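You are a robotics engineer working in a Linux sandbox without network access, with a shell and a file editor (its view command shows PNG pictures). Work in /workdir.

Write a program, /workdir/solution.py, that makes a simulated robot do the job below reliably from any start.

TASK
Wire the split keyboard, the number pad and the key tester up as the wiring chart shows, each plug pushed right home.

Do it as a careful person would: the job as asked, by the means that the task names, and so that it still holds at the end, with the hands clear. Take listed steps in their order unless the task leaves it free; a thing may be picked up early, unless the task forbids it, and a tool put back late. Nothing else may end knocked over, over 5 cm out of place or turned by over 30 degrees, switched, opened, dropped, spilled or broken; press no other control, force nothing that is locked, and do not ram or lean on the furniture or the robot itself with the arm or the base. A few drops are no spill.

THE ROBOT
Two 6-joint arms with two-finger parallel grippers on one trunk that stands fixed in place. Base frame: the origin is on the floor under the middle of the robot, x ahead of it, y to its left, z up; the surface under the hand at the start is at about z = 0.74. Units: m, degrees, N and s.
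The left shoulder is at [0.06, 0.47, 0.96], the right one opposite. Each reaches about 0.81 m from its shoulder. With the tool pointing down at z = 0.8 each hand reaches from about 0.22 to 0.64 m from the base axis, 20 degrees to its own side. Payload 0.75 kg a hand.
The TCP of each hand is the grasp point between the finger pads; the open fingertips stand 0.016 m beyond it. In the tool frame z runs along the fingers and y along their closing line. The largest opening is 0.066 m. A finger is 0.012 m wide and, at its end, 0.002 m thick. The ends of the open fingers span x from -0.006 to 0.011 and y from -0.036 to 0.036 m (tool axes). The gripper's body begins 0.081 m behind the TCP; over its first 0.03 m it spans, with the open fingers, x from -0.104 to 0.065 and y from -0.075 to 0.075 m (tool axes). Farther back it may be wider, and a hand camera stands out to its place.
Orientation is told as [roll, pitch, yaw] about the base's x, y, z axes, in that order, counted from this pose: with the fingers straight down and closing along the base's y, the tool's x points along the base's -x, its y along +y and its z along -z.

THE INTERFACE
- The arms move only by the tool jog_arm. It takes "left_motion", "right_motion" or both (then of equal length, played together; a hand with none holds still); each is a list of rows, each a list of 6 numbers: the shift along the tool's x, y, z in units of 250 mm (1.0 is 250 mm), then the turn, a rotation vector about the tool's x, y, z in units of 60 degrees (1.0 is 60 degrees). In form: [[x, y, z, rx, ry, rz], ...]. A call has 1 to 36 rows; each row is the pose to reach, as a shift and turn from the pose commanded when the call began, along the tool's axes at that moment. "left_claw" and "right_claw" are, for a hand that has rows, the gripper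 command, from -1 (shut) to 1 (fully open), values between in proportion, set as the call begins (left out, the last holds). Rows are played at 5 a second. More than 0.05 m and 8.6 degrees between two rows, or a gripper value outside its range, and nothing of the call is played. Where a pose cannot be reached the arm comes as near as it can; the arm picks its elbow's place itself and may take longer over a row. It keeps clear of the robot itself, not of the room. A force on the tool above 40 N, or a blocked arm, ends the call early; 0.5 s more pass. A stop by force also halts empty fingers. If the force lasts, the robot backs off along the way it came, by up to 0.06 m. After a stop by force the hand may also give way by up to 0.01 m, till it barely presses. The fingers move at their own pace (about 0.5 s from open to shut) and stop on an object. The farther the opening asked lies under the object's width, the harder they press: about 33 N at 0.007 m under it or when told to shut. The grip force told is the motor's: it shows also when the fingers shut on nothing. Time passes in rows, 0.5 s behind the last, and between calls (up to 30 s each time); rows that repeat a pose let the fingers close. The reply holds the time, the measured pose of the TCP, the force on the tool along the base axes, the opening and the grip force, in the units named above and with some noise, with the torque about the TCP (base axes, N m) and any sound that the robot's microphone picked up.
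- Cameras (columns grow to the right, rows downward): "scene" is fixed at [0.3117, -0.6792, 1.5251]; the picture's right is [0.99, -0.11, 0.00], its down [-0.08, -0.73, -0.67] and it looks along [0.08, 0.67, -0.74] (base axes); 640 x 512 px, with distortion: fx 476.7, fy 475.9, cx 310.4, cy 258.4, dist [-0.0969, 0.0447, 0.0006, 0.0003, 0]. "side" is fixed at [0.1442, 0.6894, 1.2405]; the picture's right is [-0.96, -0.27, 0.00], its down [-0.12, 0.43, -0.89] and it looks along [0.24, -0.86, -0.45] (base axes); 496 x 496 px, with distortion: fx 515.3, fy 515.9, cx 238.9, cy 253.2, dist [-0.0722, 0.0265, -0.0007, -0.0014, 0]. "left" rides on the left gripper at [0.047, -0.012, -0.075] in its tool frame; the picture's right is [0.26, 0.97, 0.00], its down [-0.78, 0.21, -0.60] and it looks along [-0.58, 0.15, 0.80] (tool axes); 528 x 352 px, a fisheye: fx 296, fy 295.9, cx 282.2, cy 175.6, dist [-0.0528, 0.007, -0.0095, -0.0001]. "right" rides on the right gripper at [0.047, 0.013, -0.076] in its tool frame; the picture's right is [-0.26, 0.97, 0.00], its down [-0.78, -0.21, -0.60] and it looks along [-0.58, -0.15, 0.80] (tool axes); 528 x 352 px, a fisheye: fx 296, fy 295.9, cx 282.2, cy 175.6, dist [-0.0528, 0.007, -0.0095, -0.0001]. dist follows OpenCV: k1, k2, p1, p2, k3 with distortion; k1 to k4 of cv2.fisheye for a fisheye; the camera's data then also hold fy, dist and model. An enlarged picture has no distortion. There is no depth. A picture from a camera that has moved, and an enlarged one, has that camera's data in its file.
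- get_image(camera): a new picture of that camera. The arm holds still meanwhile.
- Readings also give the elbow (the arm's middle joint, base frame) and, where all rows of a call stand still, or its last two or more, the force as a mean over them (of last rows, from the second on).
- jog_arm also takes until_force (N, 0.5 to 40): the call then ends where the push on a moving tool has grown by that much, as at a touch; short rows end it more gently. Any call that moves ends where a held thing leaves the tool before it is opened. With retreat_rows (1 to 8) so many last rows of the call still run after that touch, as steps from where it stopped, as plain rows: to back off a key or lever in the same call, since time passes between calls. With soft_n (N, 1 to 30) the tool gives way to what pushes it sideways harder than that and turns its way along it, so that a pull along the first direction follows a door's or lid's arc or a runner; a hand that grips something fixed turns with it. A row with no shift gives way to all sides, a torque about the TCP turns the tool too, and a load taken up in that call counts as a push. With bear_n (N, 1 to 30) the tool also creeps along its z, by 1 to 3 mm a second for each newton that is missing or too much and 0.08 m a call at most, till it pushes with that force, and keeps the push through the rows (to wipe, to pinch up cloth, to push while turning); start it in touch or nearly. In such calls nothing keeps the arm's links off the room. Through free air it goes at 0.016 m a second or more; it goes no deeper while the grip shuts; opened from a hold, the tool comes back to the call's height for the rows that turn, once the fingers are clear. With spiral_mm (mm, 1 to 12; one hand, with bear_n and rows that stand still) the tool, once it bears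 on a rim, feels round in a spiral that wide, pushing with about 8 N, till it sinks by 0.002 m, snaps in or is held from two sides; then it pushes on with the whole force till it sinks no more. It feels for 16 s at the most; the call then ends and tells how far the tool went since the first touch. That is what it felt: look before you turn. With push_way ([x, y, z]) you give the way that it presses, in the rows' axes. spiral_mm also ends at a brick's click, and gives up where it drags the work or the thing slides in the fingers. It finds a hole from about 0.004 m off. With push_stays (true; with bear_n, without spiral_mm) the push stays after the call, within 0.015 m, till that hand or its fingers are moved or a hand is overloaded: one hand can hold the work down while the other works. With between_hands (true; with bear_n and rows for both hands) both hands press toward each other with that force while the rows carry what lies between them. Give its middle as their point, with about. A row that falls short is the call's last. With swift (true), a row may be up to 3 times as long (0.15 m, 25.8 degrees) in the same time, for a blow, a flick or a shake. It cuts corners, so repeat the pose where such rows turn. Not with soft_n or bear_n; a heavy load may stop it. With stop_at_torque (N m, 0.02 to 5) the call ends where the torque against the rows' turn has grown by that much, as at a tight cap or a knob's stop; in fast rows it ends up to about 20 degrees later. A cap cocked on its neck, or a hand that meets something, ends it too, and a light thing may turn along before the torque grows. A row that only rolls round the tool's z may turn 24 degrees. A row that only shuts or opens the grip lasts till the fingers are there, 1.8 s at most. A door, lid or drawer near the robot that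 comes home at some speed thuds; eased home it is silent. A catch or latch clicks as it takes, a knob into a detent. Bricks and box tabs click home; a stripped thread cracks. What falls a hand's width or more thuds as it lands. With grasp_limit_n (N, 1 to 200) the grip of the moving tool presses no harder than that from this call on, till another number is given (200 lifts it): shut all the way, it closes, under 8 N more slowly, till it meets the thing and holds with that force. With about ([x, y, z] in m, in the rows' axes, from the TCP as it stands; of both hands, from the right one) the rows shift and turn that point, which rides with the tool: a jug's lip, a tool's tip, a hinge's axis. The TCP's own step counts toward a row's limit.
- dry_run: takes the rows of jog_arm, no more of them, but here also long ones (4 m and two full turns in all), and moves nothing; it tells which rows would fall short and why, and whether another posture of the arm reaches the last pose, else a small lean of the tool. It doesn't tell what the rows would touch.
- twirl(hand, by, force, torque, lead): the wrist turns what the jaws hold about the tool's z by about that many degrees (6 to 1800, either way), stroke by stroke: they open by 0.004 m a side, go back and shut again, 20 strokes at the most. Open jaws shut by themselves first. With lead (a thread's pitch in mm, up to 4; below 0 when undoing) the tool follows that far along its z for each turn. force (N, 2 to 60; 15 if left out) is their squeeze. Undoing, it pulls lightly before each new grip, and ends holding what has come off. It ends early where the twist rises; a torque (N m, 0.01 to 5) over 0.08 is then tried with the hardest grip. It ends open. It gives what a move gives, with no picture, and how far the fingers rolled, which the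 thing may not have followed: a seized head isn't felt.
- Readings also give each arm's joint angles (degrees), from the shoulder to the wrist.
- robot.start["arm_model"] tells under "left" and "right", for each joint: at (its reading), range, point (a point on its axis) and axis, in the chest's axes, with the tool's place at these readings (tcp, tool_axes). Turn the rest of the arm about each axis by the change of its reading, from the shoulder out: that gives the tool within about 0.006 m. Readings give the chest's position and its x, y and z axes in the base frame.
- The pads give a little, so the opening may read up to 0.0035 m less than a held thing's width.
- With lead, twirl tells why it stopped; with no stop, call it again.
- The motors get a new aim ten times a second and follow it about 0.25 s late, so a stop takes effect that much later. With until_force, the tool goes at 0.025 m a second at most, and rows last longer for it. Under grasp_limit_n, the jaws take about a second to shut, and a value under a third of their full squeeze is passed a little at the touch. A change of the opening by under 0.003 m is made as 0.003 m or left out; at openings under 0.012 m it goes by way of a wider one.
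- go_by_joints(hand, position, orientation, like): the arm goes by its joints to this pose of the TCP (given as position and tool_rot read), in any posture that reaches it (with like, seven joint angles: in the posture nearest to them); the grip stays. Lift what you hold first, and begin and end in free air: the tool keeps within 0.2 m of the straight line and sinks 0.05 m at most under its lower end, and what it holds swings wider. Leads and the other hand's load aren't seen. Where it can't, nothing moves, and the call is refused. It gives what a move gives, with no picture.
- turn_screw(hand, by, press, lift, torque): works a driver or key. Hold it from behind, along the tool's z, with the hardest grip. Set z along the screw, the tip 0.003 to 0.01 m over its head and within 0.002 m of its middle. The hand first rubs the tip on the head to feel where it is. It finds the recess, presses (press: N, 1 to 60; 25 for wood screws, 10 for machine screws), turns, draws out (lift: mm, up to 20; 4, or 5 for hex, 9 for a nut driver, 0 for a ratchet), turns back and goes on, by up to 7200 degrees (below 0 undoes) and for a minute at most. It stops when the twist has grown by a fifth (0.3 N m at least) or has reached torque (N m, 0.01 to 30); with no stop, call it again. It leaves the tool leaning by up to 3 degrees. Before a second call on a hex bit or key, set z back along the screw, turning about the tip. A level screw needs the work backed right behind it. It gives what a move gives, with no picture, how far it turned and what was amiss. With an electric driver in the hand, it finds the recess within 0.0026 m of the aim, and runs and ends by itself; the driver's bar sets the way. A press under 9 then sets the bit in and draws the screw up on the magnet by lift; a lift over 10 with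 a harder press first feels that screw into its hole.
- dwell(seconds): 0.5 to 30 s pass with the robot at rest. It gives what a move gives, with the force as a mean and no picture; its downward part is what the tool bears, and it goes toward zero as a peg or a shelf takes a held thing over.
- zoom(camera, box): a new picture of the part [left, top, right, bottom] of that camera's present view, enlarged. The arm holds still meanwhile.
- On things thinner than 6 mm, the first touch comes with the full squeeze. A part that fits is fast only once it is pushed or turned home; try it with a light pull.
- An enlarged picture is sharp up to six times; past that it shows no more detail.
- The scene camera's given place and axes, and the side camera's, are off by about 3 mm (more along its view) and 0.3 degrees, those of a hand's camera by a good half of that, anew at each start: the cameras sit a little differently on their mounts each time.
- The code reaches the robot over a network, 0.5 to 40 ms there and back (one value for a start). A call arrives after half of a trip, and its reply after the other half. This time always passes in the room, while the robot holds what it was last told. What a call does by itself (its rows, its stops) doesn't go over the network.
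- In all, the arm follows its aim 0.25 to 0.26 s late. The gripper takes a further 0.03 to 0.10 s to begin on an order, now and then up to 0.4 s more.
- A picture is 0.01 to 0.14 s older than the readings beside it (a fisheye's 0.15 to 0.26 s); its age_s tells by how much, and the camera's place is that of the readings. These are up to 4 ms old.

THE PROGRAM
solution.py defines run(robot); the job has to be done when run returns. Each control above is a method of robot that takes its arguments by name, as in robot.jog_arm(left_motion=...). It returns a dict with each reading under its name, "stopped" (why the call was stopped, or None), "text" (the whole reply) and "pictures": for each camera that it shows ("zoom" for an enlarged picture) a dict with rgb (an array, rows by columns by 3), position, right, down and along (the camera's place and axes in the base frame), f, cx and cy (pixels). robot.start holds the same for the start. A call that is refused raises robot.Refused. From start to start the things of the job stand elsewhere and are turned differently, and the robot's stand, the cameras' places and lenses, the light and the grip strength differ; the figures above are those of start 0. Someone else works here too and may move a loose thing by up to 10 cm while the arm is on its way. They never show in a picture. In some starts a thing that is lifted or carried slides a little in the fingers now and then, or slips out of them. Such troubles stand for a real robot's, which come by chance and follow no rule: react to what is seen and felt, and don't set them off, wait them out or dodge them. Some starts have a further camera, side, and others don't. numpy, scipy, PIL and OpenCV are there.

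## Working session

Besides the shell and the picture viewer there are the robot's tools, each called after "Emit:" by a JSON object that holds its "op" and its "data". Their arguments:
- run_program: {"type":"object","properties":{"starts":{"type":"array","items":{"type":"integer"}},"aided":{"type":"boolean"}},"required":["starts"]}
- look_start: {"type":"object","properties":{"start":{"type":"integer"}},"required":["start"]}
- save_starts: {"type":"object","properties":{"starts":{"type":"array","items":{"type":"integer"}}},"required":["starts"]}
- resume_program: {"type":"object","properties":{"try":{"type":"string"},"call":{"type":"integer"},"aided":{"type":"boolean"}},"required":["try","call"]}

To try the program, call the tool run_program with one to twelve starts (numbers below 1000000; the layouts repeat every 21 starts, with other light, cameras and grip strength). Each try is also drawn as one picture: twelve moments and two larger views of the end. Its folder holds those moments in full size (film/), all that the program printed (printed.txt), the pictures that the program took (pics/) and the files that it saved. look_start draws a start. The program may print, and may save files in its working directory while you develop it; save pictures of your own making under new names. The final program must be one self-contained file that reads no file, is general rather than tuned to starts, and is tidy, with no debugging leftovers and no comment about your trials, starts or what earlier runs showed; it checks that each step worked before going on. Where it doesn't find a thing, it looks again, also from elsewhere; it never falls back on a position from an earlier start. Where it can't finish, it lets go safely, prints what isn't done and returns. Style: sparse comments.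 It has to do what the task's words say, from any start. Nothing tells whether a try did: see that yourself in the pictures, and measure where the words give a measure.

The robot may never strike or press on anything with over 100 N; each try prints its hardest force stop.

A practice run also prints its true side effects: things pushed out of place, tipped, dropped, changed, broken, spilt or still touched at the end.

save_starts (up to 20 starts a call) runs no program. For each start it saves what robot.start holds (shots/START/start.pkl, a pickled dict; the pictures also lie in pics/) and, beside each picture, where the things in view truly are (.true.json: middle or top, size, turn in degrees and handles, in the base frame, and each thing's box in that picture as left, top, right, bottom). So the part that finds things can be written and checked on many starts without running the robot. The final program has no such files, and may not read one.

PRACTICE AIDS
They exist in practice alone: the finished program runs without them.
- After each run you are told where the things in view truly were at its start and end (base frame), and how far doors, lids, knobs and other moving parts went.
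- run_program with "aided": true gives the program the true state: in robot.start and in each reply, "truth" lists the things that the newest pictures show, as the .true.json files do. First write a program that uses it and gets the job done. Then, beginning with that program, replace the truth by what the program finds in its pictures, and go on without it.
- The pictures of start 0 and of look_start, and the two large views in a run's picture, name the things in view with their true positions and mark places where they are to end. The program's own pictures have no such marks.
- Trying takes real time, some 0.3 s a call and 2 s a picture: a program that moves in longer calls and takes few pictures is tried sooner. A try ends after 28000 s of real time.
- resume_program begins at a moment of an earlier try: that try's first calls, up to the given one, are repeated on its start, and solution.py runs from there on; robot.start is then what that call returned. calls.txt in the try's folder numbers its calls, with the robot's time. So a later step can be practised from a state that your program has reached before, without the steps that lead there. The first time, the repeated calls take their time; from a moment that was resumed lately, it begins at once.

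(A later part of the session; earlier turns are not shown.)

Emit:
{"op": "run_program", "data": {"starts": [109,110,111,112,113,114,115,116,117,118,119,120]}}

```text
start 109: the program ran to its end; ended at 853 s after 700 calls; force stops 0; side effects: none; picture: runs/026_start109/film.png
truly, at the start (base frame, m): red cable middle [0.362, 0.124, 0.744]; red plug middle [0.395, 0.218, 0.745], turned -57.0 degrees; red plug middle [0.477, 0.145, 0.745], turned -56.0 degrees; yellow cable middle [0.371, 0.113, 0.743]; yellow plug middle [0.473, 0.168, 0.744], turned -85.0 degrees; yellow plug middle [0.453, 0.071, 0.745], turned -80.0 degrees; blue cable middle [0.312, -0.022, 0.742]; blue plug middle [0.435, 0.037, 0.744], turned -109.0 degrees; blue plug middle [0.387, -0.146, 0.744], turned -108.0 degrees; green cable middle [0.35, -0.275, 0.743]; green plug middle [0.455, -0.246, 0.745], turned -102.0 degrees; green plug middle [0.435, -0.343, 0.745], turned -102.0 degrees; main keyboard half middle [0.579, -0.104, 0.761], turned -85.0 degrees; key tester middle [0.581, 0.167, 0.767], turned -93.0 degrees; second keyboard half middle [0.579, -0.276, 0.761], turned -90.0 degrees; number pad middle [0.598, 0.036, 0.761], turned -90.0 degrees
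truly, at the end (base frame, m): red cable middle [0.442, 0.257, 0.754]; red plug middle [0.536, 0.3, 0.768], turned -90.0 degrees; red plug middle [0.536, 0.21, 0.767], turned -92.0 degrees; yellow cable middle [0.444, 0.073, 0.753]; yellow plug middle [0.536, 0.126, 0.768], turned -90.0 degrees; yellow plug middle [0.535, 0.036, 0.755], turned -90.0 degrees; blue cable middle [0.437, 0.051, 0.75]; blue plug middle [0.536, 0.168, 0.768], turned -90.0 degrees; blue plug middle [0.534, -0.069, 0.755], turned -90.0 degrees; green cable middle [0.442, -0.189, 0.747]; green plug middle [0.538, -0.144, 0.755], turned -90.0 degrees; green plug middle [0.538, -0.236, 0.755], turned -90.0 degrees; power pack middle [0.599, 0.3, 0.773], turned -90.0 degrees; second keyboard half middle [0.599, -0.276, 0.761], turned -90.0 degrees; key tester middle [0.599, 0.167, 0.767], turned -90.0 degrees; main keyboard half middle [0.599, -0.104, 0.761], turned -90.0 degrees

start 110: the program ran to its end; ended at 829 s after 685 calls; force stops 0; side effects: none; picture: runs/026_start110/film.png
truly, at the start (base frame, m): red cable middle [0.35, 0.231, 0.743]; red plug middle [0.451, 0.278, 0.745], turned -87.0 degrees; red plug middle [0.438, 0.184, 0.745], turned -89.0 degrees; yellow cable middle [0.366, 0.1, 0.743]; yellow plug middle [0.463, 0.118, 0.744], turned -110.0 degrees; yellow plug middle [0.446, 0.026, 0.744], turned -109.0 degrees; blue cable middle [0.368, -0.151, 0.742]; blue plug middle [0.467, -0.049, 0.744], turned -86.0 degrees; blue plug middle [0.479, -0.238, 0.744], turned -86.0 degrees; green cable middle [0.289, -0.255, 0.742]; green plug middle [0.378, -0.193, 0.745], turned -82.0 degrees; green plug middle [0.392, -0.292, 0.745], turned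 -83.0 degrees; key tester middle [0.587, 0.132, 0.767], turned -92.0 degrees; main keyboard half middle [0.581, -0.145, 0.761], turned -88.0 degrees; power pack middle [0.579, 0.255, 0.773], turned -84.0 degrees; number pad middle [0.587, -0.002, 0.761], turned -85.0 degrees
truly, at the end (base frame, m): red cable middle [0.443, 0.214, 0.755]; red plug middle [0.536, 0.255, 0.768], turned -90.0 degrees; red plug middle [0.536, 0.174, 0.768], turned -90.0 degrees; yellow cable middle [0.443, 0.049, 0.75]; yellow plug middle [0.536, 0.09, 0.768], turned -90.0 degrees; yellow plug middle [0.535, 0.002, 0.755], turned -89.0 degrees; blue cable middle [0.449, -0.017, 0.752]; blue plug middle [0.536, 0.131, 0.768], turned -89.0 degrees; blue plug middle [0.535, -0.111, 0.755], turned -90.0 degrees; green cable middle [0.454, -0.196, 0.751]; green plug middle [0.538, -0.185, 0.755], turned -90.0 degrees; green plug middle [0.538, -0.273, 0.755], turned -90.0 degrees; second keyboard half middle [0.599, -0.313, 0.761], turned -90.0 degrees; power pack middle [0.599, 0.255, 0.773], turned -90.0 degrees; main keyboard half middle [0.599, -0.145, 0.761], turned -90.0 degrees; key tester middle [0.599, 0.132, 0.767], turned -90.0 degrees

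start 111: the program ran to its end; ended at 941 s after 768 calls; force stops 1, the hardest at 40 N; side effects: none; picture: runs/026_start111/film.png
truly, at the start (base frame, m): red cable middle [0.353, 0.301, 0.743]; red plug middle [0.453, 0.338, 0.745], turned -97.0 degrees; red plug middle [0.441, 0.239, 0.745], turned -97.0 degrees; yellow cable middle [0.355, 0.155, 0.743]; yellow plug middle [0.454, 0.196, 0.744], turned -96.0 degrees; yellow plug middle [0.443, 0.096, 0.744], turned -96.0 degrees; blue cable middle [0.328, -0.004, 0.742]; blue plug middle [0.466, 0.03, 0.744], turned -118.0 degrees; blue plug middle [0.377, -0.136, 0.744], turned -118.0 degrees; green cable middle [0.35, -0.272, 0.743]; green plug middle [0.452, -0.235, 0.745], turned -98.0 degrees; green plug middle [0.438, -0.334, 0.745], turned -98.0 degrees; main keyboard half middle [0.583, -0.099, 0.761], turned -88.0 degrees; number pad middle [0.598, 0.036, 0.761], turned -90.0 degrees; second keyboard half middle [0.578, -0.258, 0.761], turned -87.0 degrees; key tester middle [0.579, 0.167, 0.767], turned -93.0 degrees
truly, at the end (base frame, m): red cable middle [0.443, 0.254, 0.754]; red plug middle [0.536, 0.3, 0.768], turned -90.0 degrees; red plug middle [0.536, 0.209, 0.768], turned -90.0 degrees; yellow cable middle [0.443, 0.084, 0.751]; yellow plug middle [0.536, 0.125, 0.768], turned -90.0 degrees; yellow plug middle [0.535, 0.036, 0.755], turned -90.0 degrees; blue cable middle [0.435, 0.051, 0.751]; blue plug middle [0.536, 0.167, 0.768], turned -90.0 degrees; blue plug middle [0.535, -0.064, 0.755], turned -90.0 degrees; green cable middle [0.442, -0.177, 0.747]; green plug middle [0.538, -0.139, 0.755], turned -90.0 degrees; green plug middle [0.538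, -0.218, 0.755], turned -90.0 degrees; power pack middle [0.599, 0.3, 0.773], turned -90.0 degrees; second keyboard half middle [0.599, -0.258, 0.761], turned -90.0 degrees; key tester middle [0.599, 0.167, 0.767], turned -90.0 degrees

start 112: the program ran to its end; ended at 773 s after 637 calls; force stops 0; side effects: none; picture: runs/026_start112/film.png
truly, at the start (base frame, m): red cable middle [0.309, 0.142, 0.743]; red plug middle [0.38, 0.223, 0.745], turned -70.0 degrees; red plug middle [0.414, 0.129, 0.745], turned -70.0 degrees; yellow cable middle [0.303, 0.136, 0.744]; yellow plug middle [0.42, 0.175, 0.744], turned -90.0 degrees; yellow plug middle [0.368, 0.067, 0.744], turned -97.0 degrees; blue cable middle [0.273, -0.01, 0.743]; blue plug middle [0.339, 0.116, 0.745], turned -69.0 degrees; blue plug middle [0.402, -0.056, 0.744], turned -66.0 degrees; green cable middle [0.298, -0.256, 0.743]; green plug middle [0.407, -0.25, 0.745], turned -114.0 degrees; green plug middle [0.366, -0.341, 0.745], turned -114.0 degrees; main keyboard half middle [0.537, -0.105, 0.761], turned -93.0 degrees; second keyboard half middle [0.545, -0.26, 0.761], turned -93.0 degrees; number pad middle [0.535, 0.041, 0.761], turned -96.0 degrees; power pack middle [0.522, 0.294, 0.773], turned -93.0 degrees
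truly, at the end (base frame, m): red cable middle [0.394, 0.245, 0.754]; red plug middle [0.486, 0.293, 0.768], turned -90.0 degrees; red plug middle [0.486, 0.217, 0.768], turned -90.0 degrees; yellow cable middle [0.421, 0.133, 0.754]; yellow plug middle [0.486, 0.133, 0.768], turned -90.0 degrees; yellow plug middle [0.485, 0.039, 0.755], turned -90.0 degrees; blue cable middle [0.388, 0.05, 0.75]; blue plug middle [0.486, 0.175, 0.768], turned -90.0 degrees; blue plug middle [0.485, -0.071, 0.755], turned -90.0 degrees; green cable middle [0.392, -0.181, 0.747]; green plug middle [0.488, -0.146, 0.755], turned -90.0 degrees; green plug middle [0.488, -0.22, 0.755], turned -91.0 degrees; power pack middle [0.549, 0.293, 0.773], turned -90.0 degrees; second keyboard half middle [0.548, -0.261, 0.761], turned -91.0 degrees; key tester middle [0.549, 0.175, 0.767], turned -90.0 degrees; main keyboard half middle [0.549, -0.106, 0.761], turned -90.0 degrees

start 113: the program ran to its end; ended at 678 s after 557 calls; force stops 0; side effects: none; picture: runs/026_start113/film.png
truly, at the start (base frame, m): red cable middle [0.32, 0.348, 0.743]; red plug middle [0.416, 0.395, 0.745], turned -92.0 degrees; red plug middle [0.413, 0.295, 0.745], turned -92.0 degrees; yellow cable middle [0.288, 0.144, 0.743]; yellow plug middle [0.365, 0.217, 0.744], turned -74.0 degrees; yellow plug middle [0.391, 0.121, 0.744], turned -77.0 degrees; blue cable middle [0.245, -0.049, 0.741]; blue plug middle [0.304, 0.069, 0.744], turned -75.0 degrees; blue plug middle [0.38, -0.088, 0.744], turned -64.0 degrees; green cable middle [0.293, -0.209, 0.743]; green plug middle [0.4, -0.191, 0.745], turned -108.0 degrees; green plug middle [0.369, -0.286, 0.745], turned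 -108.0 degrees; key tester middle [0.542, 0.236, 0.767], turned -88.0 degrees; power pack middle [0.537, 0.366, 0.773], turned -91.0 degrees; main keyboard half middle [0.54, -0.046, 0.761], turned -92.0 degrees; number pad middle [0.548, 0.086, 0.761], turned -90.0 degrees
truly, at the end (base frame, m): red cable middle [0.393, 0.323, 0.755]; red plug middle [0.486, 0.367, 0.768], turned -90.0 degrees; red plug middle [0.486, 0.28, 0.768], turned -90.0 degrees; yellow cable middle [0.393, 0.144, 0.752]; yellow plug middle [0.486, 0.196, 0.768], turned -90.0 degrees; yellow plug middle [0.485, 0.087, 0.755], turned -90.0 degrees; blue cable middle [0.39, 0.112, 0.75]; blue plug middle [0.486, 0.238, 0.768], turned -90.0 degrees; blue plug middle [0.485, -0.012, 0.755], turned -90.0 degrees; green cable middle [0.392, -0.123, 0.747]; green plug middle [0.488, -0.087, 0.755], turned -90.0 degrees; green plug middle [0.488, -0.162, 0.755], turned -90.0 degrees; power pack middle [0.549, 0.367, 0.773], turned -90.0 degrees; key tester middle [0.549, 0.238, 0.767], turned -90.0 degrees; second keyboard half middle [0.549, -0.202, 0.761], turned -90.0 degrees; number pad middle [0.549, 0.086, 0.761], turned -90.0 degrees

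start 114: the program ran to its end; ended at 651 s after 532 calls; force stops 0; side effects: none; picture: runs/026_start114/film.png
truly, at the start (base frame, m): red cable middle [0.342, 0.295, 0.743]; red plug middle [0.427, 0.359, 0.745], turned -81.0 degrees; red plug middle [0.443, 0.261, 0.745], turned -81.0 degrees; yellow cable middle [0.332, 0.163, 0.743]; yellow plug middle [0.425, 0.216, 0.744], turned -88.0 degrees; yellow plug middle [0.427, 0.116, 0.744], turned -88.0 degrees; blue cable middle [0.272, 0.023, 0.742]; blue plug middle [0.402, 0.079, 0.744], turned -109.0 degrees; blue plug middle [0.341, -0.1, 0.744], turned -109.0 degrees; green cable middle [0.337, -0.27, 0.743]; green plug middle [0.428, -0.211, 0.745], turned -84.0 degrees; green plug middle [0.437, -0.31, 0.745], turned -84.0 degrees; main keyboard half middle [0.543, -0.058, 0.761], turned -93.0 degrees; number pad middle [0.548, 0.086, 0.761], turned -90.0 degrees; key tester middle [0.543, 0.229, 0.767], turned -88.0 degrees; second keyboard half middle [0.548, -0.213, 0.761], turned -90.0 degrees
truly, at the end (base frame, m): red cable middle [0.393, 0.315, 0.754]; red plug middle [0.486, 0.359, 0.768], turned -90.0 degrees; red plug middle [0.486, 0.272, 0.768], turned -89.0 degrees; yellow cable middle [0.393, 0.137, 0.751]; yellow plug middle [0.486, 0.188, 0.768], turned -90.0 degrees; yellow plug middle [0.485, 0.086, 0.755], turned -90.0 degrees; blue cable middle [0.39, 0.104, 0.752]; blue plug middle [0.486, 0.231, 0.768], turned -90.0 degrees; blue plug middle [0.485, -0.025, 0.755], turned -90.0 degrees; green cable middle [0.392, -0.135, 0.747]; green plug middle [0.488, -0.1, 0.755], turned -90.0 degrees; green plug middle [0.488, -0.173, 0.755], turned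 -90.0 degrees; power pack middle [0.549, 0.36, 0.773], turned -90.0 degrees; key tester middle [0.549, 0.23, 0.767], turned -90.0 degrees; second keyboard half middle [0.549, -0.213, 0.761], turned -90.0 degrees; number pad middle [0.549, 0.086, 0.761], turned -90.0 degrees

start 115: the program ran to its end; ended at 653 s after 538 calls; force stops 0; side effects: none; picture: runs/026_start115/film.png
truly, at the start (base frame, m): red cable middle [0.271, 0.157, 0.743]; red plug middle [0.367, 0.2, 0.745], turned -93.0 degrees; red plug middle [0.363, 0.099, 0.746], turned -96.0 degrees; yellow cable middle [0.339, 0.062, 0.744]; yellow plug middle [0.429, 0.106, 0.744], turned -87.0 degrees; yellow plug middle [0.433, 0.006, 0.744], turned -87.0 degrees; blue cable middle [0.275, -0.131, 0.742]; blue plug middle [0.387, -0.043, 0.744], turned -93.0 degrees; blue plug middle [0.374, -0.232, 0.744], turned -93.0 degrees; green cable middle [0.321, -0.312, 0.743]; green plug middle [0.419, -0.264, 0.745], turned -91.0 degrees; green plug middle [0.417, -0.364, 0.745], turned -91.0 degrees; key tester middle [0.529, 0.123, 0.767], turned -98.0 degrees; power pack middle [0.522, 0.248, 0.773], turned -88.0 degrees; number pad middle [0.548, -0.014, 0.761], turned -90.0 degrees; main keyboard half middle [0.537, -0.148, 0.761], turned -81.0 degrees
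truly, at the end (base frame, m): red cable middle [0.392, 0.205, 0.754]; red plug middle [0.486, 0.246, 0.768], turned -90.0 degrees; red plug middle [0.486, 0.164, 0.768], turned -90.0 degrees; yellow cable middle [0.395, 0.046, 0.751]; yellow plug middle [0.486, 0.08, 0.768], turned -90.0 degrees; yellow plug middle [0.485, -0.014, 0.755], turned -90.0 degrees; blue cable middle [0.385, 0.008, 0.75]; blue plug middle [0.486, 0.122, 0.768], turned -90.0 degrees; blue plug middle [0.485, -0.109, 0.755], turned -90.0 degrees; green cable middle [0.392, -0.223, 0.747]; green plug middle [0.488, -0.183, 0.755], turned -90.0 degrees; green plug middle [0.488, -0.265, 0.755], turned -90.0 degrees; second keyboard half middle [0.549, -0.305, 0.761], turned -90.0 degrees; power pack middle [0.549, 0.245, 0.773], turned -90.0 degrees; main keyboard half middle [0.549, -0.143, 0.761], turned -90.0 degrees; key tester middle [0.549, 0.122, 0.767], turned -90.0 degrees

start 116: the program ran to its end; ended at 684 s after 579 calls; force stops 1, the hardest at 40 N; side effects: none; picture: runs/026_start116/film.png
truly, at the start (base frame, m): red cable middle [0.311, 0.266, 0.743]; red plug middle [0.409, 0.309, 0.745], turned -94.0 degrees; red plug middle [0.401, 0.209, 0.745], turned -94.0 degrees; yellow cable middle [0.31, 0.151, 0.744]; yellow plug middle [0.415, 0.169, 0.744], turned -112.0 degrees; yellow plug middle [0.381, 0.07, 0.744], turned -108.0 degrees; blue cable middle [0.265, 0.011, 0.742]; blue plug middle [0.363, 0.12, 0.744], turned -83.0 degrees; blue plug middle [0.377, -0.072, 0.744], turned -85.0 degrees; green cable middle [0.332, -0.282, 0.743]; green plug middle [0.427, -0.229, 0.745], turned -88.0 degrees; green plug middle [0.43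, -0.329, 0.745], turned -88.0 degrees; main keyboard half middle [0.548, -0.103, 0.761], turned -90.0 degrees; key tester middle [0.539, 0.187, 0.767], turned -87.0 degrees; number pad middle [0.547, 0.056, 0.761], turned -88.0 degrees; second keyboard half middle [0.536, -0.272, 0.761], turned -100.0 degrees
truly, at the end (base frame, m): red cable middle [0.392, 0.268, 0.754]; red plug middle [0.486, 0.304, 0.768], turned -90.0 degrees; red plug middle [0.486, 0.23, 0.768], turned -90.0 degrees; yellow cable middle [0.392, 0.103, 0.751]; yellow plug middle [0.486, 0.147, 0.768], turned -90.0 degrees; yellow plug middle [0.485, 0.057, 0.755], turned -90.0 degrees; blue cable middle [0.39, 0.061, 0.75]; blue plug middle [0.486, 0.189, 0.768], turned -90.0 degrees; blue plug middle [0.484, -0.07, 0.755], turned -90.0 degrees; green cable middle [0.392, -0.191, 0.747]; green plug middle [0.488, -0.145, 0.755], turned -90.0 degrees; green plug middle [0.488, -0.239, 0.755], turned -90.0 degrees; power pack middle [0.549, 0.304, 0.773], turned -90.0 degrees; second keyboard half middle [0.549, -0.279, 0.761], turned -90.0 degrees; key tester middle [0.549, 0.189, 0.767], turned -90.0 degrees; main keyboard half middle [0.549, -0.104, 0.761], turned -90.0 degrees

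start 117: the program ran to its end; ended at 686 s after 561 calls; force stops 0; side effects: none; picture: runs/026_start117/film.png
truly, at the start (base frame, m): red cable middle [0.325, 0.189, 0.744]; red plug middle [0.425, 0.225, 0.745], turned -97.0 degrees; red plug middle [0.412, 0.126, 0.745], turned -98.0 degrees; yellow cable middle [0.345, 0.147, 0.743]; yellow plug middle [0.445, 0.186, 0.744], turned -97.0 degrees; yellow plug middle [0.43, 0.087, 0.744], turned -97.0 degrees; blue cable middle [0.255, -0.1, 0.742]; blue plug middle [0.314, 0.029, 0.744], turned -66.0 degrees; blue plug middle [0.389, -0.144, 0.744], turned -66.0 degrees; green cable middle [0.281, -0.338, 0.743]; green plug middle [0.332, -0.242, 0.745], turned -56.0 degrees; green plug middle [0.388, -0.325, 0.745], turned -56.0 degrees; power pack middle [0.535, 0.302, 0.773], turned -93.0 degrees; key tester middle [0.535, 0.182, 0.767], turned -92.0 degrees; number pad middle [0.528, 0.049, 0.761], turned -92.0 degrees; main keyboard half middle [0.531, -0.093, 0.761], turned -86.0 degrees
truly, at the end (base frame, m): red cable middle [0.392, 0.263, 0.754]; red plug middle [0.486, 0.301, 0.768], turned -91.0 degrees; red plug middle [0.486, 0.223, 0.768], turned -90.0 degrees; yellow cable middle [0.392, 0.095, 0.754]; yellow plug middle [0.486, 0.139, 0.768], turned -90.0 degrees; yellow plug middle [0.484, 0.05, 0.755], turned -90.0 degrees; blue cable middle [0.387, 0.063, 0.749]; blue plug middle [0.486, 0.181, 0.768], turned -90.0 degrees; blue plug middle [0.485, -0.057, 0.755], turned -90.0 degrees; green cable middle [0.392, -0.178, 0.747]; green plug middle [0.488, -0.132, 0.755], turned -90.0 degrees; green plug middle [0.489, -0.221, 0.755], turned -90.0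 degrees; power pack middle [0.549, 0.3, 0.773], turned -90.0 degrees; second keyboard half middle [0.549, -0.261, 0.761], turned -90.0 degrees; key tester middle [0.549, 0.181, 0.767], turned -90.0 degrees; main keyboard half middle [0.549, -0.092, 0.761], turned -90.0 degrees

start 118: the program ran to its end; ended at 778 s after 623 calls; force stops 0; side effects: none; picture: runs/026_start118/film.png
truly, at the start (base frame, m): red cable middle [0.313, 0.247, 0.742]; red plug middle [0.41, 0.29, 0.745], turned -94.0 degrees; red plug middle [0.403, 0.19, 0.745], turned -94.0 degrees; yellow cable middle [0.37, 0.181, 0.744]; yellow plug middle [0.474, 0.205, 0.744], turned -105.0 degrees; yellow plug middle [0.446, 0.109, 0.744], turned -105.0 degrees; blue cable middle [0.347, -0.065, 0.743]; blue plug middle [0.413, 0.066, 0.744], turned -66.0 degrees; blue plug middle [0.474, -0.112, 0.744], turned -67.0 degrees; green cable middle [0.323, -0.149, 0.743]; green plug middle [0.432, -0.176, 0.745], turned -128.0 degrees; green plug middle [0.366, -0.242, 0.745], turned -126.0 degrees; power pack middle [0.576, 0.338, 0.773], turned -84.0 degrees; key tester middle [0.581, 0.217, 0.767], turned -95.0 degrees; main keyboard half middle [0.582, -0.048, 0.761], turned -86.0 degrees; number pad middle [0.598, 0.086, 0.761], turned -90.0 degrees
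truly, at the end (base frame, m): red cable middle [0.442, 0.298, 0.754]; red plug middle [0.536, 0.336, 0.768], turned -90.0 degrees; red plug middle [0.536, 0.258, 0.768], turned -90.0 degrees; yellow cable middle [0.442, 0.132, 0.751]; yellow plug middle [0.536, 0.174, 0.768], turned -90.0 degrees; yellow plug middle [0.535, 0.086, 0.755], turned -90.0 degrees; blue cable middle [0.435, 0.104, 0.751]; blue plug middle [0.536, 0.216, 0.768], turned -90.0 degrees; blue plug middle [0.535, -0.012, 0.755], turned -90.0 degrees; green cable middle [0.442, -0.128, 0.747]; green plug middle [0.538, -0.087, 0.755], turned -91.0 degrees; green plug middle [0.538, -0.168, 0.755], turned -90.0 degrees; power pack middle [0.599, 0.336, 0.773], turned -90.0 degrees; key tester middle [0.599, 0.216, 0.767], turned -90.0 degrees; second keyboard half middle [0.599, -0.208, 0.761], turned -90.0 degrees

start 119: the program ran to its end; ended at 773 s after 622 calls; force stops 0; side effects: none; picture: runs/026_start119/film.png
truly, at the start (base frame, m): red cable middle [0.344, 0.296, 0.743]; red plug middle [0.429, 0.361, 0.745], turned -81.0 degrees; red plug middle [0.445, 0.262, 0.745], turned -81.0 degrees; yellow cable middle [0.387, 0.164, 0.743]; yellow plug middle [0.483, 0.21, 0.744], turned -92.0 degrees; yellow plug middle [0.478, 0.11, 0.744], turned -92.0 degrees; blue cable middle [0.36, 0.075, 0.743]; blue plug middle [0.477, 0.158, 0.744], turned -96.0 degrees; blue plug middle [0.454, -0.03, 0.744], turned -96.0 degrees; green cable middle [0.353, -0.184, 0.743]; green plug middle [0.41, -0.091, 0.745], turned -59.0 degrees; green plug middle [0.461, -0.176, 0.745], turned -59.0 degrees; power pack middle [0.591, 0.355, 0.773], turned -83.0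 degrees; key tester middle [0.589, 0.232, 0.767], turned -85.0 degrees; main keyboard half middle [0.571, -0.045, 0.761], turned -86.0 degrees; second keyboard half middle [0.593, -0.208, 0.761], turned -85.0 degrees
truly, at the end (base frame, m): red cable middle [0.443, 0.317, 0.754]; red plug middle [0.536, 0.358, 0.768], turned -90.0 degrees; red plug middle [0.536, 0.275, 0.768], turned -90.0 degrees; yellow cable middle [0.443, 0.14, 0.751]; yellow plug middle [0.536, 0.192, 0.768], turned -90.0 degrees; yellow plug middle [0.535, 0.097, 0.755], turned -90.0 degrees; blue cable middle [0.434, 0.117, 0.75]; blue plug middle [0.536, 0.234, 0.768], turned -90.0 degrees; blue plug middle [0.534, -0.009, 0.755], turned -90.0 degrees; green cable middle [0.442, -0.125, 0.747]; green plug middle [0.538, -0.084, 0.755], turned -90.0 degrees; green plug middle [0.538, -0.166, 0.755], turned -90.0 degrees; power pack middle [0.599, 0.358, 0.773], turned -90.0 degrees; key tester middle [0.599, 0.233, 0.767], turned -90.0 degrees; second keyboard half middle [0.599, -0.206, 0.761], turned -90.0 degrees

start 120: the program ran to its end; ended at 776 s after 629 calls; force stops 0; side effects: none; picture: runs/026_start120/film.png
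truly, at the start (base frame, m): red cable middle [0.365, 0.399, 0.743]; red plug middle [0.465, 0.437, 0.745], turned -97.0 degrees; red plug middle [0.453, 0.338, 0.745], turned -97.0 degrees; yellow cable middle [0.391, 0.268, 0.743]; yellow plug middle [0.497, 0.269, 0.744], turned -118.0 degrees; yellow plug middle [0.45, 0.18, 0.744], turned -118.0 degrees; blue cable middle [0.366, 0.005, 0.743]; blue plug middle [0.461, 0.11, 0.744], turned -84.0 degrees; blue plug middle [0.48, -0.078, 0.744], turned -84.0 degrees; green cable middle [0.348, -0.035, 0.743]; green plug middle [0.456, -0.025, 0.745], turned -112.0 degrees; green plug middle [0.419, -0.118, 0.745], turned -112.0 degrees; power pack middle [0.589, 0.393, 0.773], turned -93.0 degrees; main keyboard half middle [0.57, -0.005, 0.761], turned -89.0 degrees; key tester middle [0.593, 0.267, 0.767], turned -90.0 degrees; second keyboard half middle [0.58, -0.174, 0.761], turned -91.0 degrees
truly, at the end (base frame, m): red cable middle [0.443, 0.351, 0.754]; red plug middle [0.536, 0.392, 0.768], turned -90.0 degrees; red plug middle [0.536, 0.309, 0.768], turned -90.0 degrees; yellow cable middle [0.443, 0.172, 0.751]; yellow plug middle [0.536, 0.225, 0.768], turned -90.0 degrees; yellow plug middle [0.535, 0.122, 0.755], turned -90.0 degrees; blue cable middle [0.436, 0.148, 0.751]; blue plug middle [0.536, 0.267, 0.768], turned -90.0 degrees; blue plug middle [0.535, 0.028, 0.755], turned -90.0 degrees; green cable middle [0.442, -0.091, 0.747]; green plug middle [0.538, -0.047, 0.755], turned -90.0 degrees; green plug middle [0.538, -0.135, 0.755], turned -90.0 degrees; power pack middle [0.599, 0.392, 0.773], turned -90.0 degrees; key tester middle [0.599, 0.267, 0.767], turned -90.0 degrees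; second keyboard half middle [0.599, -0.175, 0.761], turned -90.0 degrees; number pad middle [0.599, 0.122, 0.761], turned -90.0 degrees
```

```bash
cd /workdir; python3 work/sum.py 026 | cut -c1-170 | head -170; cat runs/026_*/printed.txt
```

```text
== 026_start109
26 key tester POWER (477,151|33) 2.36 left -16 0.0 land-6/5 g9.9 e2 P18 c0.3
40 power pack OUT (429,319|39) 2.62 left -16 0.0 g9.9 e3 P21 c0.3
55 key tester USB 2 (484,173|4) 2.67 left -16 0.0 g14.9 e3 P18 c0.0
71 key tester USB 1 (458,35|-26) 2.56 left -16 0.0 g14.9 e3 P18 c-0.0
87 number pad USB (502,111|-67) 2.44 left -20 inf DRAG(y) g2.2
96 main half USB (392,-136|-72) 2.51 right -16 0.0 g11.8 e3 P18 c-0.2
112 main half LINK (455,-240|-12) 2.60 right -16 0.0 g9.0 e2 P21 c0.2
124 second half LINK (446,-345|-52) 2.27 right -16 0.0 g9.0 e2 P21 c0.1
135 number pad USB (506,137|-40) 2.06 left -20 inf DRAG(y) g1.5 <pop@138> c0.3 c0.3 c0.1 c-0.2 c0.1 c0.1
148 number pad USB (406,213|84) 2.31 left -24 0.0 land-6/57 down[0.4, -3.2, -0.1] g11.8 e4 P18 c-0.1
164 key tester USB 2 (534,-8|-25) 2.28 left -28 0.4 roll-1/12 down[-1.0, -1.5, 5.8] g14.9 e6 P18 c0.1 c0.3 c0.9 c0.8 c-0.1 c0.1 c-0.1 c-0.1 c0.2 c0.1
== 026_start110
25 key tester USB 2 (471,116|-20) 2.64 left -16 0.0 g14.7 e3 P21 c-0.1
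40 number pad USB (460,29|-9) 2.62 left -32 0.0 g11.9 !!the yellow plug sits badly in the fingers lay(424,13|0)
48 main half LINK (386,-192|7) 2.58 right -16 0.0 g8.8 e2 P21 c0.1
63 main half USB (489,-234|3) 2.59 right -16 0.0 g11.9 e4 P18 c-0.2
79 second half LINK (399,-308|-60) 2.33 right -16 0.0 g8.8 e1 P21 c0.1
91 power pack OUT (460,284|3) 2.68 left -16 0.0 g9.8 e2 P21 c0.1
104 key tester POWER (470,168|-19) 2.59 left -16 0.0 g9.8 e2 P21 c0.1
116 number pad USB (432,-3|-38) 2.63 left -36 1.8 g11.5 !!the yellow plug sits badly in the fingers lay(474,49|0)
122 key tester USB 1 (477,-44|-7) 2.47 left -32 3.4 g15.0 e4 P18 c0.1
136 number pad USB (482,42|-3) 2.29 left -36 0.0 land+6/3 g11.9 !!the yellow plug sits badly in the fingers lay(424,9|0)
141 number pad USB (446,0|-32) 2.22 left -36 0.5 land+6/2 g11.9 !!the yellow plug sits badly in the fingers lay(499,49|0)
147 number pad USB (497,46|0) 2.69 left -36 0.0 g11.5 e10 P18 c-0.0 c0.0 c0.1 c1.7 c-0.0 c-0.0 c-0.1 c0.1 c0.1
173 again key tester USB 1 2.91322839053168 g14.7 e10 P27(miss [12.9, -0.3, 0.8]) c-0.2 c0.0 c0.2 c-0.2 c-0.0 c-0.1 c-0.1 c0.1 c0.1
== 026_start111
26 key tester USB 2 (461,178|-7) 2.62 left -16 0.0 g14.7 e3 P18 c-0.0
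42 number pad USB (473,71|-6) 2.63 left -24 0.0 g11.7 e4 P18 c-0.1
66 power pack OUT (475,341|-7) 2.71 left -12 0.2 g9.9 <STOP@76 40N> e2 P30(miss [5.7, -0.6, 0.6]) c3.6
78 again power pack OUT 3.6127056700382973 g9.9 e2 P14 c0.2
86 key tester POWER (455,217|-25) 2.68 left -12 0.1 g9.9 e2 P18 c1.5 c1.5
98 again key tester POWER 1.491325765004614 g9.9 e2 P30(miss [9.2, 0.1, -0.2]) c0.2
114 main half USB (389,-143|-27) 2.65 right -16 0.0 g12.0 e7 P18(miss [0.1, 0.4, 1.0]) MISS e11 P18 c-0.1
149 main half LINK (461,-238|-7) 2.63 right -16 0.0 g8.7 e2 P24 c0.8
170 second half LINK (451,-336|-49) 2.63 right -16 0.0 g8.7 e2 P21 c0.2
192 key tester USB 1 (480,28|-28) 2.04 left -16 0.0 land-18/400 !!the blue plug lies under a cable
207 key tester USB 1 (475,19|-29) 1.94 left -20 0.0 DRAG(b) g2.7
211 key tester USB 1 (435,26|9) 2.46 left -20 0.0 land-24/1 g15.0 e3 P18 c0.0 c0.2 c0.2 c0.1 c-0.0 c-0.1 c-0.1 c0.7 c0.2
== 026_start112
26 key tester USB 2 (428,175|0) 2.68 left -16 0.0 g15.1 e3 P21 c-0.1
42 number pad USB (386,52|-15) 2.66 left -16 0.0 g11.9 e5 P18 c-0.1
60 power pack OUT (393,232|20) 2.62 left -16 0.0 g9.9 e3 P18 c0.1
75 key tester USB 1 (374,135|21) 2.50 left -16 0.0 land+12/32 g16.5 !!the blue plug was not gripped cleanly
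83 main half USB (419,-39|20) 2.43 right -16 0.0 g11.9 e3 P14 c-0.1
98 main half LINK (412,-254|-26) 2.72 right -16 0.0 g9.0 e2 P21 c0.4
112 second half LINK (372,-349|-58) 2.48 right -16 0.0 g9.0 e2 P21 c0.3
124 key tester POWER (405,64|-51) 2.41 left -16 0.0 land-12/36 g9.9 e3 P18 c0.1
137 key tester USB 1 (444,255|41) 2.41 left -36 2.3 land+6/0 roll1/12 g14.8 e7 P14 c0.0 c0.1 c0.2 c-0.0 c0.1 c0.9 c0.8 c-0.1 c0.4 c0.3
161 again number pad USB 1.7679078909717052 g11.9 <STOP@164  the arm was blocked; > <STOP@164  the arm was blocked; > e7 P27(miss [5.3, -0.0, -0.1]) c-0.1 c0.1 c0.2 c-0.0
== 026_start113
25 power pack OUT (423,403|0) 2.61 left -8 0.6 g9.9 e3 P21 c1.5 c1.4
37 again power pack OUT 1.4458554696349244 g9.9 e3 P30(miss [9.1, -1.0, -0.2]) c0.1
46 key tester POWER (432,301|-2) 2.74 left -12 0.1 g9.9 e4 P21 c0.0
61 key tester USB 1 (316,76|16) 2.68 left -16 0.0 g15.0 e3 P21 c-0.1
75 main half USB (393,-85|-55) 2.51 right -24 0.0 g11.9 e4 P14 c-0.0
93 key tester USB 2 (375,219|16) 2.42 left -16 0.0 land-24/21 g15.0 e3 P18 c-0.1
106 number pad USB (410,112|-10) 2.69 left -16 0.0 g11.9 e3 P18 c-0.2
119 main half LINK (406,-198|-18) 2.64 right -16 0.0 g8.8 e1 P18 c0.4
130 second half LINK (380,-291|-59) 2.34 right -16 0.0 g8.8 e2 P21 c0.3 c0.1 c0.1 c-0.2 c-0.2 c-0.2 c-0.0 c0.4 c0.4
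== 026_start114
25 power pack OUT (439,355|8) 2.61 left -8 0.3 g10.0 e3 P18 c0.1
40 key tester POWER (447,255|0) 2.72 left -12 0.1 g10.0 e2 P18 c0.2
54 key tester USB 2 (433,214|0) 2.71 left -16 0.0 g14.8 e3 P18 c-0.1
69 key tester USB 1 (414,72|-19) 2.49 left -16 0.0 g15.0 e2 P18 c-0.1
83 number pad USB (433,112|1) 2.60 left -16 0.0 g12.0 e4 P18 c-0.2
99 main half USB (346,-90|-70) 2.58 right -16 0.0 g12.0 e3 P18 c-0.2
113 main half LINK (436,-201|5) 2.71 right -12 0.1 g9.0 e2 P18 c0.2
124 second half LINK (446,-304|-40) 2.53 right -16 0.0 g9.0 e2 P21 c0.2 c0.1 c0.2 c-0.1 c-0.1 c-0.2 c-0.2 c0.2 c0.1
== 026_start115
26 power pack OUT (380,208|-1) 2.74 left -16 0.0 g9.9 e3 P21 c0.7
42 key tester POWER (378,91|-50) 2.78 left -16 0.0 g9.9 e2 P21 c0.3
57 key tester USB 2 (448,111|4) 2.71 left -16 0.0 g14.9 e3 P24 c0.2
71 number pad USB (455,9|6) 2.70 right -20 0.0 g11.9 e3 P18 c-0.1
85 key tester USB 1 (405,-43|-1) 2.60 left -24 0.5 g15.0 e4 P14 c0.0
100 main half USB (376,-231|-70) 2.63 right -16 0.0 g11.9 e3 P24 c-0.1
114 main half LINK (431,-271|-4) 2.58 right -12 0.1 g8.9 e2 P21 c0.2
126 second half LINK (426,-365|-36) 2.64 right -16 0.0 g8.8 e2 P24 c0.2 c0.2 c0.3 c0.0 c0.2 c-0.1 c-0.1 c0.2 c0.2
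== 026_start116
26 power pack OUT (418,297|-5) 2.59 left -8 0.3 g9.8 <STOP@36 40N> e2 P30(miss [8.1, -0.7, 3.8]) c2.1 c2.0
39 again power pack OUT 2.0633979137801877 g9.8 e2 P30(miss [8.7, -0.2, -0.2]) c0.2
48 key tester POWER (413,207|-17) 2.62 left -12 0.1 g9.8 e2 P21 c0.3
64 key tester USB 2 (428,164|-22) 2.67 left -16 0.0 g14.8 e3 P18 c0.0
80 number pad USB (403,53|-21) 2.63 left -16 0.0 g11.8 e4 P14 c-0.1
96 key tester USB 1 (380,123|7) 2.52 left -16 0.0 land+6/0 g15.1 e3 P18 c0.0
111 main half USB (391,-75|-24) 2.61 right -16 0.0 g11.8 e3 P21 c-0.1
125 main half LINK (435,-235|0) 2.57 right -16 0.0 down[0.5, 0.5, 4.6] g9.0 e2 P21 c0.2
136 second half LINK (441,-332|-33) 2.51 right -16 0.0 down[0.8, 0.5, 4.4] g9.0 e5 P24 c0.1 c0.2 c0.3 c-0.0 c0.0 c-0.1 c-0.2 c0.1 c0.1
== 026_start117
26 power pack OUT (435,231|-5) 2.73 left -16 0.0 g9.9 e2 P18 c0.3
41 key tester POWER (430,130|-34) 2.65 left -16 0.0 g9.9 e2 P21 c0.1
56 key tester USB 2 (459,189|-5) 2.60 left -16 0.0 g14.7 e3 P18 c-0.0
71 number pad USB (451,93|10) 2.74 left -16 0.0 g11.7 e4 P18 c-0.1
87 key tester USB 1 (329,40|24) 2.71 left -16 0.0 g14.7 e4 P14 c-0.0
103 main half USB (395,-142|-58) 2.53 right -16 0.0 g11.7 e3 P18 c-0.1
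116 main half LINK (333,-235|35) 2.61 right -4 0.7 g9.0 !!the green plug sits badly in the fingers lay(375,-143|0)
121 second half LINK (397,-321|-24) 2.55 right -16 0.0 g9.0 e1 P21 c0.0
131 main half LINK (391,-116|30) 2.67 right -16 0.2 g9.0 e2 P18 c0.2 c0.3 c0.2 c-0.1 c-0.0 c-0.1 c-0.2 c0.2 c-0.0
== 026_start118
25 key tester USB 2 (477,193|-15) 2.65 left -16 0.0 g14.7 e3 P18 c-0.1
40 number pad USB (454,106|-11) 2.70 left -16 0.0 g11.9 e4 P18 c-0.1
58 power pack OUT (420,292|-4) 2.71 left -8 0.3 g9.8 e3 P18 c0.3
72 key tester POWER (404,164|-45) 2.42 left -12 0.1 land-18/13 g9.8 e3 P21 c0.2
86 key tester USB 1 (421,76|22) 2.59 left -16 0.0 g15.0 e3 P18 c-0.1
106 main half LINK (442,-98|-60) 2.42 right -16 0.0 land+12/7 g8.8 !!the green plug sits badly in the fingers lay(498,-46|0)
120 second half LINK (366,-213|-64) 2.58 right -16 0.0 g8.8 e1 P21 c0.2
140 main half USB (462,-102|-49) 2.32 right -32 0.0 g11.9 e4 P18 c-0.1
153 main half LINK (497,-36|15) 2.31 right -20 0.0 g8.8 e2 P21 c0.4 c0.4 c0.3 c-0.1 c-0.1 c-0.1 c-0.1 c0.4 c0.1
== 026_start119
30 key tester USB 2 (496,226|1) 2.56 left -16 0.0 g14.9 e2 P18 c-0.1
50 number pad USB (488,109|10) 2.65 left -16 0.0 g11.8 e4 P21 c0.1
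67 power pack OUT (433,364|11) 2.44 left -8 0.7 g9.9 e2 P18 c0.4
86 key tester POWER (485,233|-12) 2.71 left -16 0.0 g9.8 e3 P18 c0.2
106 key tester USB 1 (501,144|0) 2.60 left -16 0.0 g14.9 e3 P21 c-0.0
120 main half USB (474,-51|-23) 2.56 right -32 0.0 g11.8 e4 P18 c-0.1
135 second half LINK (459,-172|28) 2.48 right -16 0.0 g9.0 e2 P18 c0.2
155 main half LINK (424,-86|33) 2.57 right -16 0.0 g8.8 e2 P21 c0.1 c0.4 c0.2 c-0.1 c-0.1 c0.1 c-0.2 c0.2 c0.2
== 026_start120
30 key tester USB 2 (507,272|-26) 2.69 left -12 0.1 g15.0 e3 P18 c-0.1
50 number pad USB (454,158|1) 2.76 left -16 0.0 g11.9 e4 P18 c-0.2
66 main half LINK (456,-44|-20) 2.57 right -24 0.0 g8.8 e2 P21 c0.3
86 second half LINK (428,-139|-32) 2.67 right -16 0.0 g8.8 e2 P21 c0.2
99 power pack OUT (484,451|-4) 2.69 left -8 0.4 g9.9 e2 P27 c2.3 c2.4
111 again power pack OUT 2.3421060505505586 g9.9 e2 P30(miss [9.0, 0.2, -0.2]) c0.1
119 key tester POWER (466,321|-2) 2.68 left -8 0.4 g9.9 e4 P21 c0.3
133 key tester USB 1 (457,93|20) 2.53 left -16 0.0 land-18/17 g15.0 e3 P21 c-0.0
146 main half USB (500,-80|-49) 2.19 left -20 inf DRAG(b) g2.4
151 main half USB (411,-23|-55) 2.35 left -24 0.1 g11.9 e5 P18 c-0.1 c0.1 c0.2 c-0.1 c-0.1 c-0.1 c-0.1 c0.5 c0.2
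```

```bash
cd /workdir && for s in 111 116; do grep -B22 -A14 "hardest at 40" runs/026_start$s/log.txt | cut -c1-220 | head -60; echo ------; done
```

```text
pic 73 call 278 t 340
  hand [-8.8 0.7 15.5] [-0. 10.9 -0.4] 0.90
  sock [-0.3 -0. 0.4] 0.90 1.00 [94.6 57.8] TIP [-5.7 -0.1 0.1] [-0.3 -0.1 0.1]
  glide -6.5 [-5.7 -0.1 0.1]
  glide -4.5 [-4.9 0. -1.1]
pic 74 call 281 t 342
  hand [-8.8 0.7 15.5] [0. 10.9 -0.4] 0.91
  sock [0.2 0.2 -0.1] 0.89 0.90 [93.3 51.7] TIP [-3.5 0.1 0. ] [-0.1 -0.5 0.2]
  glide -3.5 [-3.5 0.1 0. ]
pic 75 call 283 t 344
  hand [-8.8 0.7 15.5] [0.1 11. -0.4] 0.90
  enter 0 [0. 0.] [-0. -0.3 -0.2] [-3.3 0.4 0.6]
pic 76 call 285 t 345
  hand [-8.8 0.7 15.6] [-0. 11. -0.4] 0.89
  enter 3 [0. 0.] [1.1 -0.3 -0.2] [-5.5 0.6 0. ]
    push 7 [2.3 -0.2 -0.2] [-0.2 -0.1 0.2] [-7.6 -0.2 -2. ]
    push 11 [4. 0.2 -0.4] [0.1 0.1 -0.1] [-11.1 0.9 -2.3]
    push 15 [5.5 0.5 -0.1] [0. 0. 0.1] [-18.8 0.2 -0.5]
    push 18 [5.9 0.3 0.2] [0.2 0.2 -0.5] [-22.3 2.5 2.4]
    push 21 [6.3 0.2 -0. ] [0.2 0.2 -0.4] [-28.5 2.9 4.3]
    push 24 [6.6 0.2 0.3] [0.2 0.3 -0.4] [-33. 3.4 6.7]
    push 27 [7. 0.1 1. ] [0.2 0.2 -0.4] [-39. 3.4 8.4]
   [293 jog_arm t=355.6] stops so far: 1, the hardest at 40 N stopped in row 3 (left hand): the force on the tool passed its limit at 40 N (the readings are from after the stop); the commanded pose is now the measured on
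    push 30 [5.7 -0.6 0.6] [0.2 0.6 -0.6] [-3.3 1.5 -0.8]
  pressed 30 [5.7 -0.6 0.6] 0
pic 77 call 295 t 357
  hand [-8.8 0.7 15.6] [-0. 11. -0.4] 0.78
pic 78 call 300 t 362
  check power pack OUT 0.97 1.00 0.92 [-2.5 0.2 -1.3] [-3.6 0. 0. ] 0.00
ROUND 3 call 300
JOB again power pack OUT 3.6127056700382973
pic 79 call 303 t 365
  plug red barrel [548.5 302.7 766.6] [1.6 -0.5 -0.4] 1.80 0.98
pic 80 call 305 t 367
  plug red barrel [548.2 303.6 769.1] [0.7 -0.1 -0.8] 1.80 0.96
  down [0.5 0.5 -0.4] [-2.8 1.3 1.3]
  grip 9.9 33.4
------
pic 33 call 154 t 189
  hand [-10.9 -2.5 14.2] [0. 6.9 0. ] 0.88
  sock [0. 0.2 0.1] 0.91 1.00 [95.6 68. ] TIP [-7.1 -0.3 -0.2] [-0.2 -0.1 0. ]
  glide -6.5 [-7.1 -0.3 -0.2]
  glide -4.5 [-4.2 -0.8 0.9]
pic 34 call 157 t 191
  hand [-10.8 -2.5 14.2] [-0. 7. -0.] 0.88
  sock [-0.3 -0.7 0.4] 0.84 0.67 [89.8 56.7] TIP [-3. -0.3 -0.6] [-0.4 -0.4 0.4]
  glide -3.5 [-3.3 -1. -0.2]
  glide -3 [-3.2 -0.6 -0.2]
pic 35 call 160 t 194
  hand [-10.8 -2.5 14.2] [-0.1 7.2 -0.1] 0.84
  enter 0 [0. 0.] [-0.7 -0.2 -0.1] [-4. 1.5 1.6]
pic 36 call 162 t 196
  hand [-10.8 -2.5 14.2] [-0.1 7.1 -0.1] 0.84
  enter 3 [0. 0.] [1.5 -0.1 -0.2] [-5.6 0.7 1.2]
    push 7 [2.9 -0.3 -0.3] [-0.1 0. 0.1] [-8. 0.9 0.7]
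    push 11 [4.6 -0.5 -0.2] [-0. 0.3 -0. ] [-14.6 1.3 2. ]
    push 15 [5.4 -0.4 0.3] [-0. 0.1 -0.1] [-18.6 0.3 0.1]
    push 18 [5.6 -0.4 0.3] [-0. 0.1 -0.1] [-25.7 2.1 2.7]
    push 21 [5.8 -0.5 0.4] [0.1 0.1 -0.1] [-30. 2.7 5.5]
    push 24 [6. -0.4 0.6] [0.1 0.2 -0.1] [-35.4 3.2 6.5]
   [169 jog_arm t=205.0] stops so far: 1, the hardest at 40 N stopped in row 4 (left hand): the force on the tool passed its limit at 40 N (the readings are from after the stop); the commanded pose is now the measured on
    push 27 [5.1 -0.3 0.8] [0.2 0.6 -0.2] [-4.6 1.9 -0.3]
    push 30 [8.1 -0.7 3.8] [-0. -0.2 -0.1] [-31.6 0.4 5.2]
  pressed 30 [8.1 -0.7 3.8] 0
pic 37 call 172 t 208
  hand [-10.9 -2.6 14.5] [0.1 7.1 -0.6] 0.72
pic 38 call 177 t 214
  check power pack OUT 0.97 1.00 0.94 [-0.7 0.2 -1.6] [-2.1 -0. 0. ] 0.00
pic 39 call 180 t 216
  check power pack OUT 0.93 1.00 0.92 [-1.2 0.1 -1.2] [-2. 0.1 0. ] 0.00
ROUND 1 call 180
JOB again power pack OUT 2.0633979137801877
pic 40 call 182 t 219
  plug red barrel [499.9 303.9 762.7] [0.4 -1.4 -0.2] 1.76 0.95
pic 41 call 184 t 220
------
```

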